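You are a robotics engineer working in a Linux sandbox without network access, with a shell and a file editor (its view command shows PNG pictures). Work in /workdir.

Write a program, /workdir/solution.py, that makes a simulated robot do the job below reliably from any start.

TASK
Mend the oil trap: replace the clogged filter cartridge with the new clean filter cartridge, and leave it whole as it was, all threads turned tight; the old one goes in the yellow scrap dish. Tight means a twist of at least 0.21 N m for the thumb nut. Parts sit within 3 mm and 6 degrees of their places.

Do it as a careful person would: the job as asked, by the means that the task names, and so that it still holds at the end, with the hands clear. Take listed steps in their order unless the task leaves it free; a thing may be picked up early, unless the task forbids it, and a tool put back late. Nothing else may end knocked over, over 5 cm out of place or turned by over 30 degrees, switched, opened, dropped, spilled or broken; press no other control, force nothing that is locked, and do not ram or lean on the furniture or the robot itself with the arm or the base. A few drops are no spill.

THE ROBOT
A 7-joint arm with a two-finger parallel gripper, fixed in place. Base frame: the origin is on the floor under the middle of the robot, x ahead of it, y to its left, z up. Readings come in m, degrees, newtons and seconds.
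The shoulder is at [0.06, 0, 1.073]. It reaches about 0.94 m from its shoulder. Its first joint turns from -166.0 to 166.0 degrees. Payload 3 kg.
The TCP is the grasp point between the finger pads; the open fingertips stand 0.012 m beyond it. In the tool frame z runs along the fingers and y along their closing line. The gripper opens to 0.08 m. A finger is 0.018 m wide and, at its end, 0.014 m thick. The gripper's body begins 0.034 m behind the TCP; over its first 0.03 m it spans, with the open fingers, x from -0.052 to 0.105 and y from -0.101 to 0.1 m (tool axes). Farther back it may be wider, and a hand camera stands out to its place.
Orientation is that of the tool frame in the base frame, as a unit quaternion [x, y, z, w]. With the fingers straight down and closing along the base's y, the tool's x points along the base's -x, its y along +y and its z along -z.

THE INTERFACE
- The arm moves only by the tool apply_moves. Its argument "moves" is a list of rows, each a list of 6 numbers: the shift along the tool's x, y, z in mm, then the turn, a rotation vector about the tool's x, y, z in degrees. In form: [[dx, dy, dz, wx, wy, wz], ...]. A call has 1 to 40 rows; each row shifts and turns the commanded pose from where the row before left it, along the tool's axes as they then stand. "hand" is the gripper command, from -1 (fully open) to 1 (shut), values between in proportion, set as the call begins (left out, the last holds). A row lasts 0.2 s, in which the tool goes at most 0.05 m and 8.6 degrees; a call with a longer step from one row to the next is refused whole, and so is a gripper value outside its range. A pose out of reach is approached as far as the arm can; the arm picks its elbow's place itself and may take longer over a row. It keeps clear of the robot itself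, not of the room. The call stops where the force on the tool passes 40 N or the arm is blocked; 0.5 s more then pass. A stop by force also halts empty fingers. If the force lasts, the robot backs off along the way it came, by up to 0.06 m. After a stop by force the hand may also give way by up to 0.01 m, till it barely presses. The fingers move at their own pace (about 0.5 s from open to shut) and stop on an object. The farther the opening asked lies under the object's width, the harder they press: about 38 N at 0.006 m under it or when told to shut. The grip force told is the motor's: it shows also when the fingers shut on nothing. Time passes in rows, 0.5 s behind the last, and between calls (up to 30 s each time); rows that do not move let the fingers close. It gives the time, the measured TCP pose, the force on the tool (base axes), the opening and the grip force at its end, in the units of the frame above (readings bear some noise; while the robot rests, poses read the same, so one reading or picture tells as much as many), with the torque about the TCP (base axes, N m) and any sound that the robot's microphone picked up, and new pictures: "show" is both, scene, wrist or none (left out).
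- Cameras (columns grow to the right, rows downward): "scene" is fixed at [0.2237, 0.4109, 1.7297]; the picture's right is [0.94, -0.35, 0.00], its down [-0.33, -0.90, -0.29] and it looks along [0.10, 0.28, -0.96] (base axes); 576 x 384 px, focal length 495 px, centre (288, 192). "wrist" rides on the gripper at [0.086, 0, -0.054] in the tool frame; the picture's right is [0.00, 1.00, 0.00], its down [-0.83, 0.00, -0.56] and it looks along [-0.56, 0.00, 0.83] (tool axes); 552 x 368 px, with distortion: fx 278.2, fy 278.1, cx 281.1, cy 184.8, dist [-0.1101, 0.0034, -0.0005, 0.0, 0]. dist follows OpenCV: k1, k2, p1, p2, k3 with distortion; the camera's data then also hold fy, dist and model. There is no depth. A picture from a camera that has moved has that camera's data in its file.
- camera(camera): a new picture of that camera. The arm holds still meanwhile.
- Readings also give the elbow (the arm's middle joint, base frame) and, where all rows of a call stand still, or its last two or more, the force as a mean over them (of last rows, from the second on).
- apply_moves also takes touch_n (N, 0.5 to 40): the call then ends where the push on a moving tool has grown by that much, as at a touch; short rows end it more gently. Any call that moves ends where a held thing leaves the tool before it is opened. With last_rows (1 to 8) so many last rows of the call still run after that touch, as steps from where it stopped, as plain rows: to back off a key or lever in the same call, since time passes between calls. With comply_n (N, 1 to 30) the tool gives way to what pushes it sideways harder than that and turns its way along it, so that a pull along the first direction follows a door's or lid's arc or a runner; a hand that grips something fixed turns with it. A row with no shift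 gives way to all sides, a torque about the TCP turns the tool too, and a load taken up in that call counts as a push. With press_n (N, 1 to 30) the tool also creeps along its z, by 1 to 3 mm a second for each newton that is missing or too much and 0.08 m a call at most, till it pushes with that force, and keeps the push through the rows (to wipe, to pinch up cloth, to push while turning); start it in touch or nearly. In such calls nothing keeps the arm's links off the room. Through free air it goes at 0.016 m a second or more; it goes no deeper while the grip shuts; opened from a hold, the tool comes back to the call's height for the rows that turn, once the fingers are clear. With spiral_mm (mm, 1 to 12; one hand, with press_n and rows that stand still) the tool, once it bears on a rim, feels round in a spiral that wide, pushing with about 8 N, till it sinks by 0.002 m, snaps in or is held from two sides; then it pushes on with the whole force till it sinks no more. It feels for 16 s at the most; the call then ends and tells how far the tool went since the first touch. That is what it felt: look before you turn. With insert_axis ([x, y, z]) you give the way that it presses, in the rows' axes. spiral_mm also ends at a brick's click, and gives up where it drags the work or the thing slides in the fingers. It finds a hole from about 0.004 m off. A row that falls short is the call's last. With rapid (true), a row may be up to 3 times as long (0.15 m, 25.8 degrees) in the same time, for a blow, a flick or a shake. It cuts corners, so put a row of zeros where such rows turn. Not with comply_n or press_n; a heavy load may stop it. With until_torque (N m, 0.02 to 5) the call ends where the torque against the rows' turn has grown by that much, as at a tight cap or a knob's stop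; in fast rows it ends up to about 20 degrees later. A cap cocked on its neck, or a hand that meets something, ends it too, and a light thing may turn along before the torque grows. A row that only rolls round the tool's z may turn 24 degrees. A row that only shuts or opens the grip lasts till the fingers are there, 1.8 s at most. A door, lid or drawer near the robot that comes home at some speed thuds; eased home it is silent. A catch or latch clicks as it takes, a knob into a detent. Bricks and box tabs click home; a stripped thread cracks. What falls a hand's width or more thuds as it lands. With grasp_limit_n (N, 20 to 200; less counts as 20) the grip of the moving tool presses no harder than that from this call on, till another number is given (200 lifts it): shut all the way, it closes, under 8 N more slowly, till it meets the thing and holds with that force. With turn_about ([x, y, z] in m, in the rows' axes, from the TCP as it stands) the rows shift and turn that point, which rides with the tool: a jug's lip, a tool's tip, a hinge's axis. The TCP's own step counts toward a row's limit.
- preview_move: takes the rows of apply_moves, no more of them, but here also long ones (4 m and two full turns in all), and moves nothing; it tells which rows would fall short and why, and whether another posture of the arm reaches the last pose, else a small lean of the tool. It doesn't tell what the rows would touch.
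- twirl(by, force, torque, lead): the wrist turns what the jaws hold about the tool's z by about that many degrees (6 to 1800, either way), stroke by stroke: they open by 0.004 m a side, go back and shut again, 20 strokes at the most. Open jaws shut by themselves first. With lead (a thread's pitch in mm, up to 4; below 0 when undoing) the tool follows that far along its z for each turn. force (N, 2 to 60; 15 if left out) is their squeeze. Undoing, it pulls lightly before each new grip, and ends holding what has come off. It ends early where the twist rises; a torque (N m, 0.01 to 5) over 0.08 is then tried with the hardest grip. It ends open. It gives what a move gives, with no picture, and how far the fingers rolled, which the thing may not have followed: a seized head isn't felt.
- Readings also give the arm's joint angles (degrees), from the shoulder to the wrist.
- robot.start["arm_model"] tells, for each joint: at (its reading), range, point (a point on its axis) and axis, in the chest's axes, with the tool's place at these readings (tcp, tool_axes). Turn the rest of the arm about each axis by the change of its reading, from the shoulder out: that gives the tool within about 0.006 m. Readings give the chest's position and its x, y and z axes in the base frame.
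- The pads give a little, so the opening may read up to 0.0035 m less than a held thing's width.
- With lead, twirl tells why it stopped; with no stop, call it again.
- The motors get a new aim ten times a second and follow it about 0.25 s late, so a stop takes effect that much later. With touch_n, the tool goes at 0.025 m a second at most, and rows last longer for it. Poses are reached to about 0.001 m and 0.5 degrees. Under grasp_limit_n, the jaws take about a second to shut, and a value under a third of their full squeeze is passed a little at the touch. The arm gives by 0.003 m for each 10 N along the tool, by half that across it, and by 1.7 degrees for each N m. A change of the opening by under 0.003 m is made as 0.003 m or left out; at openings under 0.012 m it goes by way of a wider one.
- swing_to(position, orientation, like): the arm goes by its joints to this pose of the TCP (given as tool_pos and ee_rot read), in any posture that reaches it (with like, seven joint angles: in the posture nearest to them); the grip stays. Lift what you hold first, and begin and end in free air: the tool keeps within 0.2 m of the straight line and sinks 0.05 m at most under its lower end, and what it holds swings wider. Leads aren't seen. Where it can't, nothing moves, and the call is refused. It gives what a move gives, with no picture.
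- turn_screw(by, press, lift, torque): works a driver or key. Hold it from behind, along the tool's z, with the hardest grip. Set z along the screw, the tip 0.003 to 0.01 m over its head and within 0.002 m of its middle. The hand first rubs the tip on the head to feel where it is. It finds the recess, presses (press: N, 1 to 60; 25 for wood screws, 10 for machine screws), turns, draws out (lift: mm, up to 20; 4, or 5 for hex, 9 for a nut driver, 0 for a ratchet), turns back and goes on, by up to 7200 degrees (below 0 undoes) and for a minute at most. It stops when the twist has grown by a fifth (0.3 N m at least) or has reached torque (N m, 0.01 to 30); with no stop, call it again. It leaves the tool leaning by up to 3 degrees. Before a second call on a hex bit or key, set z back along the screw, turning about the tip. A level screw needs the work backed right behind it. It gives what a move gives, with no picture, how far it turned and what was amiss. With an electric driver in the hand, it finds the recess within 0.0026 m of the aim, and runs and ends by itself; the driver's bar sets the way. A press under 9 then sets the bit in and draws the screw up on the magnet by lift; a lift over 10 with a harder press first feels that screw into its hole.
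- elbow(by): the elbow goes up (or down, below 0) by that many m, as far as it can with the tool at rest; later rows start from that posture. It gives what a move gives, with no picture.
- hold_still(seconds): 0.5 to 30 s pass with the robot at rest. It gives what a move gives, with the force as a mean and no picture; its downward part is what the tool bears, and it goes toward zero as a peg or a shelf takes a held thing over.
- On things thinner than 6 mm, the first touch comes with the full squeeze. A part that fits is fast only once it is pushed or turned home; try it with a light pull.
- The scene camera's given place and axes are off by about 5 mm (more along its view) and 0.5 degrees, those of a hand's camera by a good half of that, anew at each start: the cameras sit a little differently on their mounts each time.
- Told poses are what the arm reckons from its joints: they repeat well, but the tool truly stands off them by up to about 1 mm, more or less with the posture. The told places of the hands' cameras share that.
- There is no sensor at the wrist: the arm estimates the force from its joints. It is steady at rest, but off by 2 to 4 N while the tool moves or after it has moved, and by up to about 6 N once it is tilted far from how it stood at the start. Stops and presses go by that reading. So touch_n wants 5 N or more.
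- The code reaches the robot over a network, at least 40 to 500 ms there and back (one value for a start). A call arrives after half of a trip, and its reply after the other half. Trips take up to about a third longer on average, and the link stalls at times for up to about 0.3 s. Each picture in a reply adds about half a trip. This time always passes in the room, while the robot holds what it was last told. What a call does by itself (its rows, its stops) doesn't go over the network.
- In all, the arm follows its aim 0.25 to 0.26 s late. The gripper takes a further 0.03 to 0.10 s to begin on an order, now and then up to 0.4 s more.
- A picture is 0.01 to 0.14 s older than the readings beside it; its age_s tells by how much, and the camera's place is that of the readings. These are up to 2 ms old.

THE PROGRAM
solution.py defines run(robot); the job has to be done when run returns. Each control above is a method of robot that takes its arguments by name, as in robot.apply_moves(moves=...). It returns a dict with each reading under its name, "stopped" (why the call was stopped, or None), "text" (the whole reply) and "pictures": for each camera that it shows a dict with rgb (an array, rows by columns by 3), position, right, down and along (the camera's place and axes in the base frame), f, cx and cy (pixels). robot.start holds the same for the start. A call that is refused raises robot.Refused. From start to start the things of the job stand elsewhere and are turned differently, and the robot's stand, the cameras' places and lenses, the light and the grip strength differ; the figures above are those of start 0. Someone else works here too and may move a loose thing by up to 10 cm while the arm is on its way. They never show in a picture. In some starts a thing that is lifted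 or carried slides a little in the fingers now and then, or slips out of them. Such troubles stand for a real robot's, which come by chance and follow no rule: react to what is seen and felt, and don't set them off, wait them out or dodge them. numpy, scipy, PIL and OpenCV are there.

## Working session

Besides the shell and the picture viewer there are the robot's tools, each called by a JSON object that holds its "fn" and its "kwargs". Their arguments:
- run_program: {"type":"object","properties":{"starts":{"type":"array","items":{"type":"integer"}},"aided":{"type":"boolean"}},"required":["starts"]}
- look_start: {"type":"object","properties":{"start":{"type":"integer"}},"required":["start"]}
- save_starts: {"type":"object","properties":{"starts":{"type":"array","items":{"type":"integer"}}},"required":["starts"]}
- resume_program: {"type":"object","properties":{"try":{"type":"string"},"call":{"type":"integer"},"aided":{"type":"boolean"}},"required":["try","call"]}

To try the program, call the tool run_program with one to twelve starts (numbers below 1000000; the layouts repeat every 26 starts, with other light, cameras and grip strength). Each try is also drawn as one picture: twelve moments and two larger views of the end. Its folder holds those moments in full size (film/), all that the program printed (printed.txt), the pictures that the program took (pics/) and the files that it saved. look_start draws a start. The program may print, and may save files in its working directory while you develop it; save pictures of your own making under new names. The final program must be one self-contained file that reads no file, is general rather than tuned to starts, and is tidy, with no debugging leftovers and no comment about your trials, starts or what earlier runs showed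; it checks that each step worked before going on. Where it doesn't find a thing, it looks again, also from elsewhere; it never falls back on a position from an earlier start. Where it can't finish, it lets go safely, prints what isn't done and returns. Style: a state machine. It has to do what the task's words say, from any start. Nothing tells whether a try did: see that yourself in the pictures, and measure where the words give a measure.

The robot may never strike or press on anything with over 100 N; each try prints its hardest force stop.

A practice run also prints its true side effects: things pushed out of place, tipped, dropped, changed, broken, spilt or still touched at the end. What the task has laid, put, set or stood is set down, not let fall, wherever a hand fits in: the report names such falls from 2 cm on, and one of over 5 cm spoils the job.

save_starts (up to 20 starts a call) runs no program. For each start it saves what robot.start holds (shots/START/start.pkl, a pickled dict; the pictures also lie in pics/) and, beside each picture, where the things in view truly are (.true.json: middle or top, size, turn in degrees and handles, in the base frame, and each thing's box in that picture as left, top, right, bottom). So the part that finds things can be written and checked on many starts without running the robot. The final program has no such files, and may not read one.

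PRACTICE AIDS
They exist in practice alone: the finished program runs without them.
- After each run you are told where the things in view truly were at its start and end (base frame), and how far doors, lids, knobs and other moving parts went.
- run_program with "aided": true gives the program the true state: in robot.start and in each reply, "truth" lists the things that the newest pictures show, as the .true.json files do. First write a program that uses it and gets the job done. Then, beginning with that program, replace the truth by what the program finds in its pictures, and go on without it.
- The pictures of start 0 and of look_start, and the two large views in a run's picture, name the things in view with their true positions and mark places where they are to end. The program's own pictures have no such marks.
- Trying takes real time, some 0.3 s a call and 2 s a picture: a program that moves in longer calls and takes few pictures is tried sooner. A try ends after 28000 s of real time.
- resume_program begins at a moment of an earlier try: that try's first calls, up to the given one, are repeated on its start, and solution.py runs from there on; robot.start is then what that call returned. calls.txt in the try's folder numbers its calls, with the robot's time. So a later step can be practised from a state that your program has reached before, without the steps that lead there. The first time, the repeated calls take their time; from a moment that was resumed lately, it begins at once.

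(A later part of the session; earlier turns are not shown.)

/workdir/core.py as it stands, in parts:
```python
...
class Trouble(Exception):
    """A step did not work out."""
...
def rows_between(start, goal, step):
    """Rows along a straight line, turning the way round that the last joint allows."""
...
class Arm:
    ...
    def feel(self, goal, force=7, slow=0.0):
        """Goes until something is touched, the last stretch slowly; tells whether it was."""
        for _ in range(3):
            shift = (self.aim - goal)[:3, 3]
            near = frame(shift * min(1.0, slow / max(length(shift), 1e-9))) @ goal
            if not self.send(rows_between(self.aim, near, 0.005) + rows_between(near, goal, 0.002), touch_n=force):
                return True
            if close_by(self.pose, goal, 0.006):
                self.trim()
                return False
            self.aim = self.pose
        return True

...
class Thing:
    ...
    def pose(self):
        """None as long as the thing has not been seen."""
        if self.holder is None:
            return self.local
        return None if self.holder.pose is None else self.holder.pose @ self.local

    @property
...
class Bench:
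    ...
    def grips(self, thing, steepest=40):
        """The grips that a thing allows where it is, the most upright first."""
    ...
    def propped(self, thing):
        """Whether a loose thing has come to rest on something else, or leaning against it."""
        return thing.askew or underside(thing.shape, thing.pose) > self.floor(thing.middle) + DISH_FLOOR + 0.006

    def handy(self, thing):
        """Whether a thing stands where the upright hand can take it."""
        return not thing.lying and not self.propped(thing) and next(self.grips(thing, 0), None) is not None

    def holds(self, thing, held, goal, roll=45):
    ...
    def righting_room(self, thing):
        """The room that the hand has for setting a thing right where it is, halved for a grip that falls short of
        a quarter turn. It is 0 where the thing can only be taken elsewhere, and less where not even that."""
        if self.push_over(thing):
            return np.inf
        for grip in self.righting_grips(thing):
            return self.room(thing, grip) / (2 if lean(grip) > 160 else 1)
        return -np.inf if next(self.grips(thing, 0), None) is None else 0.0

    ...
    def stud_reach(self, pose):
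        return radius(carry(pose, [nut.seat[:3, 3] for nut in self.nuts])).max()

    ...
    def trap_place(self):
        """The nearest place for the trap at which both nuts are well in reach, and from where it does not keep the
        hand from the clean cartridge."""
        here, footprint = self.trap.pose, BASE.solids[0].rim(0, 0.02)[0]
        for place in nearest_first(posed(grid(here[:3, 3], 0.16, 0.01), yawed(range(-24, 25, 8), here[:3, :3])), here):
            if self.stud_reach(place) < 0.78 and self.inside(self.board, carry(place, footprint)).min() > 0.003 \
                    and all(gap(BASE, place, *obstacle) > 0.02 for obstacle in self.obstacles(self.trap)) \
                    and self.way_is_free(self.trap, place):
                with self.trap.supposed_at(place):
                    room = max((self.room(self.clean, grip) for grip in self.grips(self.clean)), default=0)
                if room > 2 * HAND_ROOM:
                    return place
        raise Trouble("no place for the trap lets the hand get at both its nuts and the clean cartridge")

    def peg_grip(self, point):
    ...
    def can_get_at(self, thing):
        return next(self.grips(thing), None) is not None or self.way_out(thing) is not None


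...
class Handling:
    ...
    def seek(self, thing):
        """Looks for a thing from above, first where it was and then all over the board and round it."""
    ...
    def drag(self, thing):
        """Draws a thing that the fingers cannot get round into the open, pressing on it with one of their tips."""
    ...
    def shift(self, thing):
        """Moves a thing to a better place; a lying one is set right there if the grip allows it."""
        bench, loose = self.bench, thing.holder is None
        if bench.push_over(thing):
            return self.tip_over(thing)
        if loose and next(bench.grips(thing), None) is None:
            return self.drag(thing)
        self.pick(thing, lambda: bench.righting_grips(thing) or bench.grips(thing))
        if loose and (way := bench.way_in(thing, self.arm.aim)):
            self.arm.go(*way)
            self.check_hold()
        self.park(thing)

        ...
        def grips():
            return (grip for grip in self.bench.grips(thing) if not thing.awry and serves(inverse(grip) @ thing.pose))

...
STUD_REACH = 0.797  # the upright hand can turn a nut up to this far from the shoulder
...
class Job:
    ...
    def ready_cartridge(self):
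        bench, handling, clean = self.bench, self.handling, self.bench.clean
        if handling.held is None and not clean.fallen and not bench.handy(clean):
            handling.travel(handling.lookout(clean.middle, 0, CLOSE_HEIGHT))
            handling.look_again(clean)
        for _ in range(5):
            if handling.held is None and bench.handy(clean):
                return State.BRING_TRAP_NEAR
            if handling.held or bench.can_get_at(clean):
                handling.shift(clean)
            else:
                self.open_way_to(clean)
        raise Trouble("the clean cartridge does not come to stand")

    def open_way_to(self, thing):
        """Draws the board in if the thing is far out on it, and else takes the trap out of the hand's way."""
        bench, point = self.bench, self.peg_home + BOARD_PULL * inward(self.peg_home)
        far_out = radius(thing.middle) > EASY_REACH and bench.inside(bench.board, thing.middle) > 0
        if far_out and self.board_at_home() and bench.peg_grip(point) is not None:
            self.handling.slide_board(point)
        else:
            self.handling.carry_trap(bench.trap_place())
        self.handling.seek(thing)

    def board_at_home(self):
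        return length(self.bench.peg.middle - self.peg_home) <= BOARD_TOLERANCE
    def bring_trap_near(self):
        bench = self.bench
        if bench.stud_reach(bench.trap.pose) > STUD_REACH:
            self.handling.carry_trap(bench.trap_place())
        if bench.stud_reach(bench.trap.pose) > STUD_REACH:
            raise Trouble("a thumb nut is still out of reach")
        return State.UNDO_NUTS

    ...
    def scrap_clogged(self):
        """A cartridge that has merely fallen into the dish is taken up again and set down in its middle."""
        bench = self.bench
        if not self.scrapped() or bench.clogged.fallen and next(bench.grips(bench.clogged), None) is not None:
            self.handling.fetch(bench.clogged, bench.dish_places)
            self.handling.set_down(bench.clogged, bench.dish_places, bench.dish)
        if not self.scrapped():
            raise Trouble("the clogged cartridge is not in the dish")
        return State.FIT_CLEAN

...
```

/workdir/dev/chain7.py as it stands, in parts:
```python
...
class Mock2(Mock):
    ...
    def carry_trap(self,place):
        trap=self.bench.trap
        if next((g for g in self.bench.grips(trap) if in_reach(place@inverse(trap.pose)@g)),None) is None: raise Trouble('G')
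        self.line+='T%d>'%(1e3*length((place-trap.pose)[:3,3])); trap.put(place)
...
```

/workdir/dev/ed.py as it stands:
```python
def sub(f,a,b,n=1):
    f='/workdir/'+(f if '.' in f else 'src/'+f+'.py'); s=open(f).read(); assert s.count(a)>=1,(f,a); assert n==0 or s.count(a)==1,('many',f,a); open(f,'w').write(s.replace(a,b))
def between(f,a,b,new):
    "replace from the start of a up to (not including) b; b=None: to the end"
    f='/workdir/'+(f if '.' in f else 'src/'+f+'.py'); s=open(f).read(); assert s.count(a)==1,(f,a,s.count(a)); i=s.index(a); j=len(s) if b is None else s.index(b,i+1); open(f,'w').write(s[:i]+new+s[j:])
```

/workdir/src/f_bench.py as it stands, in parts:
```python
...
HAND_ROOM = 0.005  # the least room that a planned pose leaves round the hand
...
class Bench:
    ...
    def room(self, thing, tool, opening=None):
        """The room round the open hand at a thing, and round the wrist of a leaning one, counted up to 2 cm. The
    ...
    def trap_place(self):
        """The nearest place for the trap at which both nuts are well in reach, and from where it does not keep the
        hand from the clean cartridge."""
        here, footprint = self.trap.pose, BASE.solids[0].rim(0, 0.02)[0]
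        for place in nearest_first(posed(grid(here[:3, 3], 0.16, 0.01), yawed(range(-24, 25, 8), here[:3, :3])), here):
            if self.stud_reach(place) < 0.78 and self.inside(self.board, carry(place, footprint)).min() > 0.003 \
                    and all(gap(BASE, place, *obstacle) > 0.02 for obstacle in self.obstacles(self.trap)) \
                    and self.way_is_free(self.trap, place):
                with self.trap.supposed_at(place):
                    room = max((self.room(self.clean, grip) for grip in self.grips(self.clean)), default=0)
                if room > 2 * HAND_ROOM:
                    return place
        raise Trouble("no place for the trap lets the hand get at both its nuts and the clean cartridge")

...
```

```bash
cd /workdir && python3 - <<'E'
import sys; sys.path.insert(0,'dev')
from ed import *
sub('f_bench','''        raise Trouble("no place for the trap lets the hand get at both its nuts and the clean cartridge")
''','''        return None
''')
sub('f_bench','''        hand from the clean cartridge."""''','''        hand from the clean cartridge. None if there is no such place."""''')
sub('j_job','''            if handling.held or bench.can_get_at(clean):
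''','''            if handling.held or bench.can_grip(clean):
''')
sub('j_job','''        """Draws the board in if the thing is far out on it, and else takes the trap out of the hand's way."""''','''        """Draws the board in if the thing is far out on it, or else takes the trap out of the hand's way. Dragging
        the thing itself comes last, since that may topple it."""''')
sub('j_job','''        else:
            self.handling.carry_trap(bench.trap_place())
        self.handling.seek(thing)
''','''        elif (place := bench.trap_place()) is not None:
            self.handling.carry_trap(place)
        else:
            self.handling.drag(thing)
        self.handling.seek(thing)
''')
sub('j_job','''        if bench.stud_reach(bench.trap.pose) > STUD_REACH:
            self.handling.carry_trap(bench.trap_place())
''','''        if bench.stud_reach(bench.trap.pose) > STUD_REACH and (place := bench.trap_place()) is not None:
            self.handling.carry_trap(place)
''')
sub('f_bench','''    def handy(self, thing):
        """Whether a thing stands where the upright hand can take it."""
        return not thing.lying and not self.propped(thing) and next(self.grips(thing, 0), None) is not None
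''','''    def can_grip(self, thing, steepest=40):
        return next(self.grips(thing, steepest), None) is not None

    def handy(self, thing):
        """Whether a thing stands where the upright hand can take it."""
        return not thing.lying and not self.propped(thing) and self.can_grip(thing, 0)
''')
sub('f_bench','return -np.inf if next(self.grips(thing, 0), None) is None else 0.0','return 0.0 if self.can_grip(thing, 0) else -np.inf')
sub('f_bench','return next(self.grips(thing), None) is not None or self.way_out','return self.can_grip(thing) or self.way_out')
sub('h_hand','if loose and next(bench.grips(thing), None) is None:','if loose and not bench.can_grip(thing):')
sub('j_job','and next(bench.grips(bench.clogged), None) is not None:','and bench.can_grip(bench.clogged):')
E
(timeout 560 python3 dev/chain7.py 10 0 4 7 22 > /tmp/c1.txt 2>&1 &) ; timeout 400 python3 dev/chain6.py FIT_CLEAN 20; sleep 100; cat /tmp/c1.txt
```

```text
0 0.663  {'ok': 20}
1 0.534  {'ok': 20}
2 0.722  {'ok': 20}
3 0.704  {'ok': 20}
4 0.694  {'ok': 20}
5 0.734  {'ok': 18, 'trap': [814, 828]}
6 0.627  {'ok': 20}
7 0.725  {'ok': 20}
8 0.645  {'ok': 20}
9 0.754  {'ok': 20}
10 0.637  {'ok': 20}
11 0.712  {'ok': 20}
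12 0.703  {'ok': 20}
13 0.784  {'ok': 20}
14 0.792  {'ok': 20}
15 0.585  {'ok': 20}
16 0.785  {'ok': 20}
17 0.788  {'ok': 20}
18 0.583  {'ok': 20}
19 0.703  {'ok': 20}
20 0.731  {'ok': 20}
21 0.502  {'ok': 20}
22 0.727  {'ok': 20}
23 0.696  {'ok': 20}
24 0.752  {'ok': 20}
25 0.721  {'ok': 20}
{'ok': 518, 'trap': 2}
0 ['885:R(10s)', '870:R(9s)']
4 ['860:T80>0>ok(3s)', '884:B>0>T22>ok(5s)', '894:B>0>T22>ok(4s)']
7 ['916:B>0>ok(2s)', '876:T14>0>ok(3s)', '829:T14>0>ok(26s)', '884:R(24s)']
22 ['927:B>0>ok(3s)', '901:B>0>ok(2s)', '933:B>0>ok(2s)', '885:B>0>ok(2s)', '930:B>0>ok(2s)', '852:T22>0>ok(7s)']
{'easy': 25, 'R': 3, 'ok': 12}
```

```bash
cd /workdir && python3 - <<'E'
import sys; sys.path.insert(0,'dev')
from ed import *
sub('f_bench','''                    room = max((self.room(self.clean, grip) for grip in self.grips(self.clean)), default=0)
                if room > 2 * HAND_ROOM:
                    return place
''','''                    if self.can_grip(self.clean):
                        return place
''')
E
sed -n '/def supposed_at/,/^$/p' src/f_bench.py; timeout 300 python3 dev/chain7.py 10 4 7; awk 'length>120 {print FILENAME": "FNR}' src/*.py; python3 dev/mk.py; rm -rf /tmp/src_094; cp -r src /tmp/src_094; df -h /workdir | tail -1
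```

```text
    def supposed_at(self, place):
        actual = self.holder, self.local
        self.put(place)
        yield
        self.holder, self.local = actual

4 ['860:T80>0>ok(3s)', '884:B>0>T22>ok(2s)', '894:B>0>T22>ok(2s)']
7 ['916:B>0>ok(2s)', '876:T0>0>ok(3s)', '829:T10>0>ok(3s)', '884:R(22s)']
{'easy': 13, 'ok': 6, 'R': 1}
2540 lines
/dev/vda        252G  8.8G   73G  11% /
```

{"fn": "run_program", "kwargs": {"starts": [548,549,550,551,552,553,554,555,556,557,558,559], "aided": true}}

```text
start 548: the program ran to its end; ended at 873 s after 432 calls; force stops 0; side effects: none; picture: runs/094_start548/film.png
truly, at the start (base frame, m): oil trap base middle [0.321, 0.636, 0.787], turned -12.0 degrees; clean filter cartridge middle [0.506, 0.746, 0.753], turned 67.0 degrees; trap bowl middle [0.321, 0.636, 0.788], turned -12.0 degrees; clamp bar middle [0.321, 0.636, 0.827], turned -12.0 degrees; thumb nut middle [0.267, 0.648, 0.84], turned -12.0 degrees; thumb nut middle [0.376, 0.625, 0.84], turned -12.0 degrees; clogged filter cartridge middle [0.321, 0.636, 0.78], turned -12.0 degrees; yellow scrap dish top [0.179, 0.787, 0.732], turned 0.0 degrees
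truly, at the end (base frame, m): oil trap base middle [0.322, 0.635, 0.787], turned -13.0 degrees; clean filter cartridge middle [0.322, 0.635, 0.78], turned 123.0 degrees; trap bowl middle [0.321, 0.636, 0.788], turned -13.0 degrees; clamp bar middle [0.322, 0.636, 0.827], turned -14.0 degrees; thumb nut middle [0.267, 0.648, 0.84], turned -89.0 degrees; thumb nut middle [0.376, 0.622, 0.84], turned -50.0 degrees; clogged filter cartridge middle [0.179, 0.787, 0.757], turned 2.0 degrees; yellow scrap dish top [0.179, 0.787, 0.732], turned 0.0 degrees; parts board middle [0.37, 0.707, 0.727], turned 0.0 degrees; scrap dish middle [0.179, 0.787, 0.74], turned 0.0 degrees
The oil trap is mended, and the clogged cartridge is in the scrap dish.
calls 432 sim 872s real 1224s cpu 51s

start 549: the program ran to its end; ended at 866 s after 402 calls; force stops 0; side effects: none; picture: runs/094_start549/film.png
truly, at the start (base frame, m): oil trap base middle [0.285, 0.557, 0.787], turned -1.0 degrees; clean filter cartridge middle [0.468, 0.573, 0.753], turned 62.0 degrees; trap bowl middle [0.285, 0.557, 0.788], turned -1.0 degrees; clamp bar middle [0.285, 0.557, 0.827], turned -1.0 degrees; thumb nut middle [0.229, 0.558, 0.84], turned -1.0 degrees; thumb nut middle [0.341, 0.556, 0.84], turned -1.0 degrees; clogged filter cartridge middle [0.285, 0.557, 0.78], turned -1.0 degrees; yellow scrap dish top [0.18, 0.689, 0.732], turned 2.0 degrees; parts board middle [0.372, 0.615, 0.727], turned 2.0 degrees; scrap dish middle [0.18, 0.689, 0.74], turned 2.0 degrees
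truly, at the end (base frame, m): oil trap base middle [0.285, 0.557, 0.787], turned -5.0 degrees; clean filter cartridge middle [0.285, 0.557, 0.78], turned 102.0 degrees; trap bowl middle [0.286, 0.557, 0.788], turned 15.0 degrees; clamp bar middle [0.285, 0.557, 0.827], turned -5.0 degrees; thumb nut middle [0.229, 0.562, 0.84], turned -49.0 degrees; thumb nut middle [0.341, 0.553, 0.84], turned -108.0 degrees; clogged filter cartridge middle [0.181, 0.692, 0.757], turned 12.0 degrees; yellow scrap dish top [0.18, 0.69, 0.732], turned 2.0 degrees; parts board middle [0.372, 0.615, 0.727], turned 2.0 degrees; scrap dish middle [0.18, 0.69, 0.74], turned 2.0 degrees
The oil trap is mended, and the clogged cartridge is in the scrap dish.
calls 402 sim 864s real 1217s cpu 47s

start 550: the program ran to its end; ended at 896 s after 458 calls; force stops 0; side effects: none; picture: runs/094_start550/film.png
truly, at the start (base frame, m): oil trap base middle [0.354, 0.747, 0.787], turned 49.0 degrees; clean filter cartridge middle [0.544, 0.683, 0.753], turned -111.0 degrees; trap bowl middle [0.354, 0.747, 0.788], turned 49.0 degrees; clamp bar middle [0.354, 0.747, 0.827], turned 49.0 degrees; thumb nut middle [0.317, 0.705, 0.84], turned 49.0 degrees; thumb nut middle [0.391, 0.789, 0.84], turned 49.0 degrees; clogged filter cartridge middle [0.354, 0.747, 0.78], turned 49.0 degrees; yellow scrap dish top [0.141, 0.796, 0.732], turned -3.0 degrees
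truly, at the end (base frame, m): oil trap base middle [0.355, 0.747, 0.787], turned 49.0 degrees; clean filter cartridge middle [0.355, 0.747, 0.78], turned -18.0 degrees; trap bowl middle [0.356, 0.748, 0.788], turned 129.0 degrees; clamp bar middle [0.355, 0.748, 0.827], turned 49.0 degrees; thumb nut middle [0.318, 0.705, 0.84], turned 137.0 degrees; thumb nut middle [0.392, 0.789, 0.84], turned 135.0 degrees; clogged filter cartridge middle [0.139, 0.788, 0.757], turned 76.0 degrees; yellow scrap dish top [0.141, 0.796, 0.732], turned -3.0 degrees; parts board middle [0.327, 0.707, 0.727], turned -3.0 degrees; scrap dish middle [0.141, 0.796, 0.74], turned -3.0 degrees; oil trap leaflet middle [0.316, 1.002, 0.853], turned -4.0 degrees; yellow toner plug middle [0.634, 0.742, 0.726], turned -180.0 degrees
The oil trap is mended, and the clogged cartridge is in the scrap dish.
calls 458 sim 896s real 1294s cpu 47s

start 551: the program ran to its end; ended at 859 s after 446 calls; force stops 0; side effects: none; picture: runs/094_start551/film.png
truly, at the start (base frame, m): oil trap base middle [0.513, 0.654, 0.787], turned -20.0 degrees; clean filter cartridge middle [0.561, 0.538, 0.753], turned -23.0 degrees; trap bowl middle [0.513, 0.654, 0.788], turned -20.0 degrees; clamp bar middle [0.513, 0.654, 0.827], turned -20.0 degrees; thumb nut middle [0.461, 0.674, 0.84], turned -20.0 degrees; thumb nut middle [0.566, 0.635, 0.84], turned -20.0 degrees; clogged filter cartridge middle [0.513, 0.654, 0.78], turned -20.0 degrees; yellow scrap dish top [0.261, 0.699, 0.732], turned -4.0 degrees; purple face towel middle [-0.026, 0.7, 0.743], its own corners [[-0.104, 0.628, 0.728], [0.053, 0.622, 0.739], [0.045, 0.764, 0.753], [-0.082, 0.716, 0.763]],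 29% lying open; white towel dish middle [-0.025, 0.7, 0.74], turned 0.0 degrees
truly, at the end (base frame, m): oil trap base middle [0.514, 0.655, 0.787], turned -20.0 degrees; clean filter cartridge middle [0.514, 0.655, 0.78], turned -34.0 degrees; trap bowl middle [0.513, 0.655, 0.788], turned -10.0 degrees; clamp bar middle [0.514, 0.655, 0.827], turned -19.0 degrees; thumb nut middle [0.461, 0.674, 0.84], turned -162.0 degrees; thumb nut middle [0.566, 0.636, 0.84], turned -120.0 degrees; clogged filter cartridge middle [0.262, 0.7, 0.757], turned -11.0 degrees; yellow scrap dish top [0.262, 0.699, 0.732], turned -4.0 degrees; parts board middle [0.445, 0.606, 0.727], turned -4.0 degrees; scrap dish middle [0.262, 0.699, 0.74], turned -4.0 degrees; yellow toner plug middle [0.734, 0.642, 0.726], turned -180.0 degrees; oil trap leaflet middle [0.331, 0.929, 0.853], turned 5.0 degrees; yellow toner plug middle [0.756, 0.702, 0.726], turned 180.0 degrees; purple toner plug middle [0.777, 0.642, 0.726], turned -180.0 degrees
The oil trap is mended, and the clogged cartridge is in the scrap dish.
calls 446 sim 858s real 1247s cpu 44s

start 552: the program ran to its end; ended at 923 s after 409 calls; force stops 1, the hardest at 40 N; side effects: none; picture: runs/094_start552/film.png
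truly, at the start (base frame, m): oil trap base middle [0.455, 0.636, 0.787], turned 13.0 degrees; clean filter cartridge middle [0.465, 0.477, 0.753], turned 121.0 degrees; trap bowl middle [0.455, 0.636, 0.788], turned 13.0 degrees; clamp bar middle [0.455, 0.636, 0.827], turned 13.0 degrees; thumb nut middle [0.4, 0.623, 0.84], turned 13.0 degrees; thumb nut middle [0.51, 0.648, 0.84], turned 13.0 degrees; clogged filter cartridge middle [0.455, 0.636, 0.78], turned 13.0 degrees; yellow scrap dish top [0.195, 0.552, 0.732], turned -101.0 degrees; purple face towel middle [-0.126, 0.65, 0.743], its own corners [[-0.204, 0.578, 0.728], [-0.047, 0.572, 0.739], [-0.055, 0.714, 0.753], [-0.182, 0.666, 0.763]], 29% lying open; white towel dish middle [-0.125, 0.65, 0.74], turned 0.0 degrees
truly, at the end (base frame, m): oil trap base middle [0.456, 0.634, 0.787], turned 12.0 degrees; clean filter cartridge middle [0.456, 0.634, 0.78], turned 159.0 degrees; trap bowl middle [0.455, 0.634, 0.788], turned 82.0 degrees; clamp bar middle [0.455, 0.634, 0.827], turned 12.0 degrees; thumb nut middle [0.401, 0.622, 0.84], turned -178.0 degrees; thumb nut middle [0.51, 0.646, 0.841], turned 85.0 degrees; clogged filter cartridge middle [0.196, 0.553, 0.757], turned 31.0 degrees; yellow scrap dish top [0.195, 0.552, 0.732], turned -101.0 degrees; parts board middle [0.344, 0.552, 0.727], turned 5.0 degrees; scrap dish middle [0.195, 0.552, 0.74], turned -101.0 degrees; yellow toner plug middle [0.634, 0.592, 0.726], turned -180.0 degrees; yellow toner plug middle [0.655, 0.652, 0.726], turned -180.0 degrees; purple toner plug middle [0.677, 0.592, 0.726], turned -180.0 degrees; oil trap leaflet middle [0.282, 0.875, 0.853], turned 3.0 degrees; purple toner plug middle [0.698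, 0.652, 0.726], turned -180.0 degrees; red toner plug middle [0.719, 0.592, 0.726], turned -180.0 degrees
The oil trap is mended, and the clogged cartridge is in the scrap dish.
calls 409 sim 922s real 1278s cpu 49s

start 553: the program ran to its end; ended at 894 s after 423 calls; force stops 0; side effects: none; picture: runs/094_start553/film.png
truly, at the start (base frame, m): oil trap base middle [0.365, 0.655, 0.787], turned 5.0 degrees; clean filter cartridge middle [0.527, 0.696, 0.753], turned 139.0 degrees; trap bowl middle [0.365, 0.655, 0.788], turned 5.0 degrees; clamp bar middle [0.365, 0.655, 0.827], turned 5.0 degrees; thumb nut middle [0.309, 0.65, 0.84], turned 5.0 degrees; thumb nut middle [0.42, 0.66, 0.84], turned 5.0 degrees; clogged filter cartridge middle [0.365, 0.655, 0.78], turned 5.0 degrees; yellow scrap dish top [0.16, 0.773, 0.732], turned 3.0 degrees
truly, at the end (base frame, m): oil trap base middle [0.364, 0.654, 0.787], turned 2.0 degrees; clean filter cartridge middle [0.365, 0.653, 0.78], turned 124.0 degrees; trap bowl middle [0.364, 0.654, 0.788], turned 62.0 degrees; clamp bar middle [0.364, 0.654, 0.827], turned 2.0 degrees; thumb nut middle [0.308, 0.651, 0.84], turned -20.0 degrees; thumb nut middle [0.42, 0.656, 0.84], turned -37.0 degrees; clogged filter cartridge middle [0.162, 0.773, 0.757], turned 23.0 degrees; yellow scrap dish top [0.16, 0.773, 0.732], turned 3.0 degrees; parts board middle [0.353, 0.701, 0.727], turned 3.0 degrees; scrap dish middle [0.16, 0.773, 0.74], turned 3.0 degrees
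The oil trap is mended, and the clogged cartridge is in the scrap dish.
calls 423 sim 893s real 1265s cpu 50s

start 554: the program ran to its end; ended at 781 s after 415 calls; force stops 0; side effects: none; picture: runs/094_start554/film.png
truly, at the start (base frame, m): oil trap base middle [0.288, 0.678, 0.787], turned -50.0 degrees; clean filter cartridge middle [0.176, 0.634, 0.753], turned -81.0 degrees; trap bowl middle [0.288, 0.678, 0.788], turned -50.0 degrees; clamp bar middle [0.288, 0.678, 0.827], turned -50.0 degrees; thumb nut middle [0.252, 0.721, 0.84], turned -50.0 degrees; thumb nut middle [0.323, 0.635, 0.84], turned -50.0 degrees; clogged filter cartridge middle [0.288, 0.678, 0.78], turned -50.0 degrees; yellow scrap dish top [0.094, 0.747, 0.732], turned 129.0 degrees; red toner plug middle [0.503, 0.405, 0.726], turned 135.0 degrees; purple toner plug middle [0.473, 0.435, 0.726], turned 135.0 degrees; orange toner plug middle [0.533, 0.375, 0.726], turned 135.0 degrees; yellow toner plug middle [0.443, 0.465, 0.726], turned 135.0 degrees; blue toner plug middle [0.563, 0.345, 0.726], turned 135.0 degrees; green toner plug middle [0.593, 0.315, 0.726], turned 135.0 degrees; purple toner plug middle [0.53, 0.462, 0.726], turned 135.0 degrees; red toner plug middle [0.56, 0.432, 0.726], turned 135.0 degrees
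truly, at the end (base frame, m): oil trap base middle [0.287, 0.678, 0.787], turned -52.0 degrees; clean filter cartridge middle [0.287, 0.678, 0.78], turned -20.0 degrees; trap bowl middle [0.288, 0.678, 0.788], turned -23.0 degrees; clamp bar middle [0.287, 0.678, 0.827], turned -53.0 degrees; thumb nut middle [0.253, 0.723, 0.841], turned -48.0 degrees; thumb nut middle [0.321, 0.634, 0.84], turned 87.0 degrees; clogged filter cartridge middle [0.095, 0.749, 0.757], turned -36.0 degrees; yellow scrap dish top [0.094, 0.747, 0.732], turned 129.0 degrees; parts board middle [0.195, 0.667, 0.727], turned -47.0 degrees; scrap dish middle [0.094, 0.747, 0.74], turned 129.0 degrees; oil trap leaflet middle [0.402, 0.86, 0.853], turned -46.0 degrees; yellow toner plug middle [0.443, 0.465, 0.726], turned 135.0 degrees; yellow toner plug middle [0.5, 0.492, 0.726], turned 135.0 degrees; purple toner plug middle [0.473, 0.435, 0.726], turned 135.0 degrees; purple toner plug middle [0.53, 0.462, 0.726], turned 135.0 degrees; red toner plug middle [0.503, 0.405, 0.726], turned 135.0 degrees
Trying to measure the trap: the trap is not where it was.
The oil trap is mended, and the clogged cartridge is in the scrap dish.
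calls 415 sim 781s real 1171s cpu 48s

start 555: the program ran to its end; ended at 803 s after 425 calls; force stops 0; side effects: none; picture: runs/094_start555/film.png
truly, at the start (base frame, m): oil trap base middle [0.464, 0.682, 0.787], turned -9.0 degrees; clean filter cartridge middle [0.533, 0.588, 0.753], turned -91.0 degrees; trap bowl middle [0.464, 0.682, 0.788], turned -9.0 degrees; clamp bar middle [0.464, 0.682, 0.827], turned -9.0 degrees; thumb nut middle [0.409, 0.691, 0.84], turned -9.0 degrees; thumb nut middle [0.519, 0.673, 0.84], turned -9.0 degrees; clogged filter cartridge middle [0.464, 0.682, 0.78], turned -9.0 degrees; yellow scrap dish top [0.257, 0.648, 0.732], turned -10.0 degrees; scrap dish middle [0.257, 0.648, 0.74], turned -10.0 degrees; parts board middle [0.407, 0.655, 0.727], turned -3.0 degrees
truly, at the end (base frame, m): oil trap base middle [0.465, 0.683, 0.787], turned -10.0 degrees; clean filter cartridge middle [0.465, 0.683, 0.78], turned -85.0 degrees; trap bowl middle [0.465, 0.683, 0.788], turned 0.0 degrees; clamp bar middle [0.465, 0.683, 0.827], turned -10.0 degrees; thumb nut middle [0.41, 0.693, 0.84], turned -157.0 degrees; thumb nut middle [0.52, 0.674, 0.84], turned -45.0 degrees; clogged filter cartridge middle [0.255, 0.651, 0.757], turned -14.0 degrees; yellow scrap dish top [0.257, 0.648, 0.732], turned -10.0 degrees; parts board middle [0.407, 0.655, 0.727], turned -3.0 degrees; scrap dish middle [0.257, 0.648, 0.74], turned -10.0 degrees; oil trap leaflet middle [0.378, 0.96, 0.853], turned 3.0 degrees; yellow toner plug middle [0.734, 0.692, 0.726], turned -180.0 degrees
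The oil trap is mended, and the clogged cartridge is in the scrap dish.
calls 425 sim 803s real 1175s cpu 48s

start 556: the program ran to its end; ended at 894 s after 437 calls; force stops 0; side effects: none; picture: runs/094_start556/film.png
truly, at the start (base frame, m): oil trap base middle [0.282, 0.757, 0.787], turned 31.0 degrees; clean filter cartridge middle [0.183, 0.624, 0.753], turned -13.0 degrees; trap bowl middle [0.282, 0.757, 0.788], turned 31.0 degrees; clamp bar middle [0.282, 0.757, 0.827], turned 31.0 degrees; thumb nut middle [0.233, 0.728, 0.84], turned 31.0 degrees; thumb nut middle [0.33, 0.785, 0.84], turned 31.0 degrees; clogged filter cartridge middle [0.282, 0.757, 0.78], turned 31.0 degrees; yellow scrap dish top [0.047, 0.761, 0.732], turned -124.0 degrees
truly, at the end (base frame, m): oil trap base middle [0.282, 0.756, 0.787], turned 31.0 degrees; clean filter cartridge middle [0.282, 0.756, 0.78], turned 116.0 degrees; trap bowl middle [0.282, 0.756, 0.788], turned 61.0 degrees; clamp bar middle [0.282, 0.756, 0.827], turned 31.0 degrees; thumb nut middle [0.234, 0.727, 0.84], turned -127.0 degrees; thumb nut middle [0.33, 0.785, 0.84], turned 18.0 degrees; clogged filter cartridge middle [0.048, 0.761, 0.757], turned 24.0 degrees; yellow scrap dish top [0.047, 0.762, 0.732], turned -124.0 degrees; parts board middle [0.147, 0.701, 0.727], turned 3.0 degrees; scrap dish middle [0.047, 0.762, 0.74], turned -124.0 degrees; yellow toner plug middle [0.484, 0.742, 0.726], turned -180.0 degrees; purple toner plug middle [0.527, 0.742, 0.726], turned -180.0 degrees; yellow toner plug middle [0.505, 0.802, 0.726], turned -180.0 degrees; purple toner plug middle [0.548, 0.802, 0.726], turned -180.0 degrees; red toner plug middle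 [0.569, 0.742, 0.726], turned -180.0 degrees; oil trap leaflet middle [0.122, 1.037, 0.853], turned 12.0 degrees
Trying to take off the thumb nuts: the first thumb nut has slipped out of the fingers.
The oil trap is mended, and the clogged cartridge is in the scrap dish.
calls 437 sim 894s real 1242s cpu 62s

start 557: the program ran to its end; ended at 835 s after 415 calls; force stops 0; side effects: none; picture: runs/094_start557/film.png
truly, at the start (base frame, m): oil trap base middle [0.457, 0.556, 0.787], turned -21.0 degrees; clean filter cartridge middle [0.708, 0.581, 0.753], turned -162.0 degrees; trap bowl middle [0.457, 0.556, 0.788], turned -21.0 degrees; clamp bar middle [0.457, 0.556, 0.827], turned -21.0 degrees; thumb nut middle [0.405, 0.576, 0.84], turned -21.0 degrees; thumb nut middle [0.509, 0.536, 0.84], turned -21.0 degrees; clogged filter cartridge middle [0.457, 0.556, 0.78], turned -21.0 degrees; yellow scrap dish top [0.27, 0.685, 0.732], turned 0.0 degrees; scrap dish middle [0.27, 0.685, 0.74], turned 0.0 degrees
truly, at the end (base frame, m): oil trap base middle [0.456, 0.553, 0.787], turned -25.0 degrees; clean filter cartridge middle [0.456, 0.554, 0.78], turned -81.0 degrees; trap bowl middle [0.456, 0.554, 0.788], turned -4.0 degrees; clamp bar middle [0.456, 0.554, 0.827], turned -24.0 degrees; thumb nut middle [0.405, 0.577, 0.84], turned -117.0 degrees; thumb nut middle [0.507, 0.53, 0.84], turned -87.0 degrees; clogged filter cartridge middle [0.271, 0.686, 0.757], turned -2.0 degrees; yellow scrap dish top [0.27, 0.685, 0.732], turned 0.0 degrees; parts board middle [0.46, 0.605, 0.727], turned 0.0 degrees; scrap dish middle [0.27, 0.685, 0.74], turned 0.0 degrees
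The oil trap is mended, and the clogged cartridge is in the scrap dish.
calls 415 sim 834s real 1200s cpu 49s

start 558: the program ran to its end; ended at 795 s after 393 calls; force stops 0; side effects: none; picture: runs/094_start558/film.png
truly, at the start (base frame, m): oil trap base middle [0.783, 0.106, 0.787], turned -42.0 degrees; clean filter cartridge middle [0.764, -0.023, 0.753], turned 145.0 degrees; trap bowl middle [0.783, 0.106, 0.788], turned -42.0 degrees; clamp bar middle [0.783, 0.106, 0.827], turned -42.0 degrees; thumb nut middle [0.742, 0.144, 0.84], turned -42.0 degrees; thumb nut middle [0.825, 0.069, 0.84], turned -42.0 degrees; clogged filter cartridge middle [0.783, 0.106, 0.78], turned -42.0 degrees; yellow scrap dish top [0.603, 0.283, 0.732], turned -110.0 degrees; parts board middle [0.639, 0.164, 0.727], turned -45.0 degrees; scrap dish middle [0.603, 0.283, 0.74], turned -110.0 degrees
truly, at the end (base frame, m): oil trap base middle [0.784, 0.105, 0.787], turned -41.0 degrees; clean filter cartridge middle [0.784, 0.105, 0.78], turned 97.0 degrees; trap bowl middle [0.784, 0.106, 0.788], turned 9.0 degrees; clamp bar middle [0.784, 0.105, 0.827], turned -41.0 degrees; thumb nut middle [0.741, 0.142, 0.84], turned -54.0 degrees; thumb nut middle [0.826, 0.069, 0.84], turned -174.0 degrees; clogged filter cartridge middle [0.605, 0.285, 0.757], turned -22.0 degrees; yellow scrap dish top [0.603, 0.283, 0.732], turned -110.0 degrees; parts board middle [0.64, 0.164, 0.727], turned -45.0 degrees; scrap dish middle [0.603, 0.283, 0.74], turned -110.0 degrees; yellow toner plug middle [0.867, -0.03, 0.726], turned 135.0 degrees; yellow toner plug middle [0.925, -0.003, 0.726], turned 135.0 degrees; purple toner plug middle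 [0.897, -0.06, 0.726], turned 135.0 degrees; oil trap leaflet middle [0.854, 0.398, 0.853], turned -43.0 degrees; purple toner plug middle [0.955, -0.033, 0.726], turned 135.0 degrees; red toner plug middle [0.927, -0.09, 0.726], turned 135.0 degrees
The oil trap is mended, and the clogged cartridge is in the scrap dish.
calls 393 sim 794s real 1168s cpu 43s

start 559: the program ran to its end; ended at 789 s after 413 calls; force stops 0; side effects: none; picture: runs/094_start559/film.png
truly, at the start (base frame, m): oil trap base middle [0.456, 0.605, 0.787], turned -7.0 degrees; clean filter cartridge middle [0.607, 0.562, 0.753], turned 125.0 degrees; trap bowl middle [0.456, 0.605, 0.788], turned -7.0 degrees; clamp bar middle [0.456, 0.605, 0.827], turned -7.0 degrees; thumb nut middle [0.401, 0.612, 0.84], turned -7.0 degrees; thumb nut middle [0.512, 0.598, 0.84], turned -7.0 degrees; clogged filter cartridge middle [0.456, 0.605, 0.78], turned -7.0 degrees; yellow scrap dish top [0.251, 0.696, 0.732], turned -4.0 degrees
truly, at the end (base frame, m): oil trap base middle [0.457, 0.605, 0.787], turned -9.0 degrees; clean filter cartridge middle [0.457, 0.605, 0.78], turned 154.0 degrees; trap bowl middle [0.458, 0.604, 0.788], turned -79.0 degrees; clamp bar middle [0.458, 0.604, 0.827], turned -9.0 degrees; thumb nut middle [0.402, 0.613, 0.84], turned 71.0 degrees; thumb nut middle [0.513, 0.596, 0.84], turned 17.0 degrees; clogged filter cartridge middle [0.252, 0.697, 0.757], turned 10.0 degrees; yellow scrap dish top [0.251, 0.696, 0.732], turned -4.0 degrees; parts board middle [0.435, 0.602, 0.727], turned -4.0 degrees; scrap dish middle [0.251, 0.696, 0.74], turned -4.0 degrees; oil trap leaflet middle [0.398, 0.92, 0.853], turned 3.0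 degrees; yellow toner plug middle [0.734, 0.642, 0.726], turned -180.0 degrees
Trying to fit the clamp bar: something is in the way of the hand.
The oil trap is mended, and the clogged cartridge is in the scrap dish.
calls 413 sim 788s real 1221s cpu 43s
```

```bash
cd /workdir; diff -r src /tmp/src_094 && echo same; grep -n "passed\|40 N\|force limit" runs/094_start552/log.txt | cut -c1-330 | head; grep -n "PRINT" runs/094_start559/log.txt
```

```text
same
114:[112 263]   . apply 36 [  0.1  -0.9 149.1  -0.    0.   -0.1] {'touch_n': 7} -> [212.9 432.9 743.7] F [-0.4, -0.6, 1.0] w 0.0278 ['stopped in row 34: the force on the tool passed its limit at 40 N (the readings are from after the stop); the commanded pose is now the measured one']
243:[208 408] PRINT Trying to fit the clamp bar: something is in the way of the hand.
462:[413 788] PRINT The oil trap is mended, and the clogged cartridge is in the scrap dish.
463:[413 788] PRINT calls 413 sim 788s real 1221s cpu 43s
```

```bash
cd /workdir && W=260 dev/lg 094_start552 106 118 all; echo; W=260 dev/lg 094_start559 200 218 all; grep -c "passed its limit" runs/0[5-9]*/log.txt | grep -v ":0"; grep -h "passed its limit" runs/0[5-9]*/log.txt | cut -c1-200
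```

```text
[106 245] . apply 1 [0. 0. 0. 0. 0. 0.] {'hand': 1.0, gl: 200} -> [510.9 647.8 856. ] F [-1.4, -2.0, 1.3] w 0.0278
[107 246] . apply 2 [ 0. 0. -3. 0. 0. 0.] {} -> [510.7 648. 859.4] F [-1.0, -1.4, 0.1] w 0.0278
[108 252] . apply 14 [ 314. -152.3 -25.2 -0.1 0.3 -65.3] {} -> [211.2 430.9 883.7] F [0.9, -1.9, 2.1] w 0.0278
[109 254] . apply 1 [-1. -1.4 0.3 -0.2 -0. 0.1] {} -> [213.8 431. 883.7] F [-1.1, -1.2, 1.8] w 0.0278
[110 254] see_held second nut None [0.93, 0.93] err [-0.5 -0.7 -0.3] tilt 0.1/0 yaw 83.0 tool-err [ 0.8 -0.1 0.3] local [ 0.7 -0.4 15.5]
[111 255] . apply 1 [ 0.5 0.4 0. -0. 0. -0.1] {} -> [212.9 431.2 883.7] F [-0.6, -0.9, 1.2] w 0.0278
[112 263] . apply 36 [ 0.1 -0.9 149.1 -0. 0. -0.1] {'touch_n': 7} -> [212.9 432.9 743.7] F [-0.4, -0.6, 1.0] w 0.0278 ['stopped in row 34: the force on the tool passed its limit at 40 N (the readings are from after the stop); the commanded pose is now the meas
[112 263] lower second nut above 0.2 err [ 0.6 0.2 -0.3] tilt 0.2/0 yaw 83.0 tool-err [-0.6 -0.3 0.3] local [ 0.7 -0.4 15.5]
[113 264] . apply 1 [0. 0. 0. 0. 0. 0.] {'hand': -0.05, gl: 200} -> [212.9 432.9 743.5] F [-0.7, -0.6, 1.1] w 0.0419
[114 266] . apply 7 [ 0.3 1.3 -136.8 0. 0. 0. ] {} -> [212.8 432. 880.2] F [-0.5, -0.6, 0.1] w 0.0419
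[115 266] spot second nut 1.17 [1.17] err [ 0.3 -0.8 0.5] yaw 83.0
[115 266] let_go second nut err [ 0.3 -0.8 0.5] yaw 83.0
[115 266] ===== LIFT_BAR
[116 268] . apply 1 [0. 0. 0. 0. 0. 0.] {'hand': 0.0, gl: 200} -> [212.8 432. 880.1] F [-0.3, -0.6, 0.0] w 0.0419
[117 271] . apply 10 [-308.4 47.6 0.1 0.5 -0.3 32.6] {} -> [455.8 635.1 880.9] F [-1.5, -1.9, 1.4] w 0.0419
[118 271] spot oil trap 1.04 [1.04] err [ 0.6 0.7 -0.5] dyaw -0.1

[200 393] . apply 13 [-0. -0. 36.5 -0.1 -0.1 -0.2] {'touch_n': 7} -> [456.4 605.5 804.2] F [-0.9, -1.0, 0.3] w 0.0568 ["stopped in row 12: the force on the tool changed by as much as was asked; the commanded pose now lies on the row's line, as far along as the
[200 393] lower bowl above -0.1 err [ 0.6 -0.3 -0.1] tilt 0.2/0 tool-err [-0.4 -0.6 0.1] local [-0.3 -0.1 49.3]
[201 394] . apply 1 [0. 0. 0. 0. 0. 0.] {'hand': -0.92, gl: 200} -> [456.4 605.4 804.1] F [-0.3, -1.3, 0.0] w 0.0768
[202 396] . apply 6 [ -0.1 0.3 -76. 0. 0. 0. ] {} -> [456.4 605.2 879.8] F [-2.2, 0.0, -0.9] w 0.0768
[203 396] spot oil trap 1.12 [1.12] err [ 0.8 -0.6 -0.5] dyaw -0.4
[203 396] see_seated bowl True [1.51] err [ 0.8 -0.6 0. ]
[203 396] let_go bowl err [ 0.8 -0.6 0. ]
[203 396] ===== FIT_BAR
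[204 397] . apply 1 [0. 0. 0. 0. 0. 0.] {'hand': 0.0, gl: 200} -> [456.4 605.1 879.7] F [-2.3, 0.2, -0.8] w 0.0396
[205 401] . apply 17 [ 100. -23.1 -0.2 0.1 0.3 -133.3] {} -> [494.8 481.7 879.9] F [-1.3, 0.0, -0.8] w 0.0396
[206 401] spot clamp bar 1.04 [1.04] err [0.7 0.1 0. ] dyaw -0.1
[207 402] . apply 1 [-0.1 0.5 -0. -0. -0.1 0.1] {} -> [494.9 481.6 879.9] F [-1.0, -0.2, -1.1] w 0.0396
[208 408] !! TRUE clamp bar at rest [65.3 18.9 -0. -0. ] [0.56, 0.5, 0.734] 0 168.0
[208 408] . apply 29 [ -0.2 0.3 138.4 -0. -0.1 -0. ] {'touch_n': 11} -> [495. 481.2 752.4] F [0.3, -0.3, -0.6] w 0.0396 ["stopped in row 28: the force on the tool changed by as much as was asked; the commanded pose now lies on the row's line, as far along as t
[208 408] PRINT Trying to fit the clamp bar: something is in the way of the hand.
[208 408] ===== RECOVER
[209 414] . apply 27 [ -0.4 -1. -128. 0. 0. 0. ] {'touch_n': 22} -> [494.6 480.3 879.4] F [-1.4, 1.9, -1.2] w 0.0396
[209 414] ===== FIT_BAR
[210 415] . apply 1 [0. 0. 0. 0. 0. 0.] {'hand': 0.0, gl: 200} -> [494.5 480.4 879.3] F [-1.2, 2.2, -1.2] w 0.0396
[211 416] . apply 1 [-0.2 -0.3 -0.1 -0.3 0.2 0. ] {} -> [494.1 481.4 879.2] F [-1.0, 2.0, -1.5] w 0.0396
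[212 416] spot clamp bar 1.04 [0.06, 0.08, 1.04] err [-0.1 -0.5 0. ] dyaw -0.2
[213 418] . apply 1 [0. 0. 0. 0. 0. 0.] {'hand': 0.0, gl: 200} -> [494.1 481.5 879.3] F [-1.1, 2.0, -1.6] w 0.0396
[214 418] . apply 2 [ 58.9 -34. -0.3 0. -0.1 -2.9] {} -> [560. 499.2 879.6] F [-0.8, 0.2, -1.8] w 0.0396
[215 418] spot clamp bar 1.04 [1.04] err [ 0.5 -0.4 0. ] dyaw -0.2
[216 420] . apply 1 [ 0.4 -0.4 -0. 0.1 -0.1 0. ] {} -> [560.6 499.5 879.2] F [-0.9, 0.2, -1.6] w 0.0396
[217 426] . apply 29 [ -0.2 -0.1 138. 0. -0.1 -0. ] {'touch_n': 11} -> [560.6 499.8 742.5] F [0.7, -0.8, -0.8] w 0.0396
runs/086_start366/log.txt:1
runs/094_start552/log.txt:1
[137 288]   . apply 37 [ -1.    1.3 156.9   0.1   0.    0.1] {'touch_n': 7} -> [212.1 526.6 735.2] F [-0.1, -0.5, 0.0] w 0.0266 ['stopped in row 35: the force on the tool passed its limit at 40 N (the
[112 263]   . apply 36 [  0.1  -0.9 149.1  -0.    0.   -0.1] {'touch_n': 7} -> [212.9 432.9 743.7] F [-0.4, -0.6, 1.0] w 0.0278 ['stopped in row 34: the force on the tool passed its limit at 40 N (the
```

```bash
cd /workdir && grep -n "slow=" src/*.py | cut -c1-170; python3 - <<'E'
import sys; sys.path.insert(0,'dev')
from ed import *
sub('e_arm','rows_between(near, goal, 0.002)','rows_between(near, goal, 0.0015)')
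E
cat src/i_nuts.py; python3 dev/mk.py; rm -rf /tmp/src_095; cp -r src /tmp/src_095
```

```text
src/e_arm.py:182:    def feel(self, goal, force=7, slow=0.0):
src/h_hand.py:208:        self.arm.feel(raised(tool, -0.009), TOUCH_FORCE, slow=0.017)
src/h_hand.py:289:            if arm.feel(raised(touch, -0.005), TOUCH_FORCE, slow=0.013):
src/h_hand.py:304:            arm.feel(last, TOUCH_FORCE, slow=PUSH_STROKE)
src/h_hand.py:354:        if not self.arm.feel(raised(self.arm.aim, -depth), TOUCH_FORCE, slow=0.03):
src/h_hand.py:395:            self.arm.feel(raised(self.arm.aim, -0.012), push - TOUCH_FORCE, slow=0.012)


# ------------------------------------------------------------------ the nuts

STROKE_ROLLS = (-75, 165)  # a stroke turns the hand from one of these rolls to the other
STROKE = STROKE_ROLLS[1] - STROKE_ROLLS[0]
# N m, all above the 0.21 asked for. Where the fingers slip on a tight nut, the next one is tried.
TIGHTENING_TORQUES = (0.3, 0.3, 0.3, 0.27, 0.24, 0.24, 0.225, 0.225)
TORQUE_LIMIT = 0.5  # spares the thread
TWIRL_SQUEEZE = 25  # N, with which the fingers slip over a nut before the trap turns along


def height_of(nut):
    """How far above its seat a nut is on its stud."""
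    return (nut.local - nut.seat)[2, 3]


class Threads:
    """Turns the thumb nuts stroke by stroke, and follows their height with the hand's camera."""

    def __init__(self, handling):
        self.handling = handling
        self.arm, self.bench, self.eyes = handling.arm, handling.bench, handling.eyes
        self.seats_gauged = set()
        self.centred = True  # whether the last stroke ran true

    def reach_round(self, nut, roll):
        self.handling.reach_round(nut, lambda: [self.bench.grip(nut, azimuth(nut.middle) + roll, 0)])

    def swing(self, nut, roll):
        """Opens the fingers and turns them round the nut."""
        self.arm.fingers(nut.width + 0.012, then=self.arm.rolling(roll - self.arm.roll))

    def gauge(self, nut, rolls):
        """Measures a nut from both ends of a stroke, and centres the fingers on it."""
        looks = []
        for roll in rolls:
            self.swing(nut, roll)
            view = self.eyes.view()
            looks.append((view, self.eyes.blockers(view, nut)))
        pose = self.eyes.gauge(looks, nut)
        if pose is None:
            raise Trouble(f"the {nut.name} does not show on its stud")
        shift = (pose - nut.pose)[:3, 3]
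        self.bench.trap.put(frame(shift * (1, 1, 0)) @ self.bench.trap.pose)
        nut.local = raised(nut.local, shift[2])
        if nut.name not in self.seats_gauged:
            self.seats_gauged.add(nut.name)
            nut.seat = nut.local
        self.arm.go(self.bench.grip(nut, heading_of(self.arm.aim), 0))

    def stroke(self, nut, degrees, press=0.0):
        """Grips the nut and turns it, anticlockwise from above, along its thread."""
        rise, push = degrees / 360 * THREAD_PITCH, [[0.0, 0.0, 1000 * press, 0.0, 0.0, 0.0]] * bool(press)
        free = self.arm.fingers(0, then=push + self.arm.rolling(degrees, rise) + list(np.negative(push).tolist()))
        if not free or not self.handling.grasps(nut):
            self.handling.release(nut)
            raise Trouble(f"the {nut.name} does not turn")
        nut.local = raised(nut.local, rise)
        self.centred = length((self.arm.pose - self.arm.aim)[:2, 3]) < 0.002

    def comes_off(self, nut):
        """Grips the nut and pulls lightly; if it follows, it is in the hand."""
        self.arm.fingers(0)
        start, gripping = self.arm.aim, self.arm.pose
        self.arm.send(rows_between(start, raised(start, 0.003), 0.002))
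        if (self.arm.pose - gripping)[2, 3] > 0.0022 and self.handling.grasps(nut):
            nut.holder, nut.local, nut.fallen_at = self.arm, inverse(gripping) @ nut.pose, None
            return True
        self.arm.send(rows_between(self.arm.aim, start, 0.002))
        return False

    def undo(self, nut):
        """Turns a nut off its stud and ends with it in the hand."""
        self.reach_round(nut, STROKE_ROLLS[1])
        for count in range(18):
            if count % 3 and self.centred:
                self.swing(nut, STROKE_ROLLS[0])
            else:
                self.gauge(nut, STROKE_ROLLS[::-1])
            if height_of(nut) > THREAD_LENGTH - THREAD_PITCH / 4 and self.comes_off(nut):
                return
            self.stroke(nut, STROKE)
        self.handling.release(nut)
        raise Trouble(f"the {nut.name} does not come off its thread")

    def run_down(self, nut, height):
        """Turns a nut down its stud to a height above its seat; it is pressed until the thread has taken."""
        self.reach_round(nut, STROKE_ROLLS[0])
        taken = False
        for count in range(24):
            if count % 3 and self.centred and taken:
                self.swing(nut, STROKE_ROLLS[1])
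            else:
                self.gauge(nut, STROKE_ROLLS)
                taken = height_of(nut) < THREAD_LENGTH - THREAD_PITCH / 2
            degrees = (height_of(nut) - height) / THREAD_PITCH * 360
            if degrees > 20:
                self.stroke(nut, -min(degrees, STROKE), 0.0 if taken else 0.0015)
            if degrees <= STROKE:
                return self.handling.release(nut)
        self.handling.release(nut)
        raise Trouble(f"the {nut.name} does not go down its thread")

    def twirl(self, nut, torque):
        """Turns a nut on by half a turn at most; tells whether it is down and the wrist has felt the torque."""
        self.reach_round(nut, STROKE_ROLLS[0])
        self.gauge(nut, STROKE_ROLLS)
        reply = self.arm.robot.twirl(by=180, lead=1000 * THREAD_PITCH, torque=torque, force=TWIRL_SQUEEZE)
        self.arm.note(reply)
        self.handling.withdraw()
        self.swing(nut, np.clip(self.arm.roll, *STROKE_ROLLS))
        return "rose to the torque" in reply["text"] and height_of(nut) < 2 * THREAD_PITCH

    def tighten(self, nut):
        if not any(self.twirl(nut, torque) for torque in TIGHTENING_TORQUES):
            raise Trouble(f"the {nut.name} has not come tight")
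        nut.local = nut.seat

    def nip_up(self, nut):
        """The wrist feels the torque only roughly, so a tight nut is turned on until the fingers slip over it."""
        self.twirl(nut, TORQUE_LIMIT)
        nut.local = nut.seat
2540 lines
```

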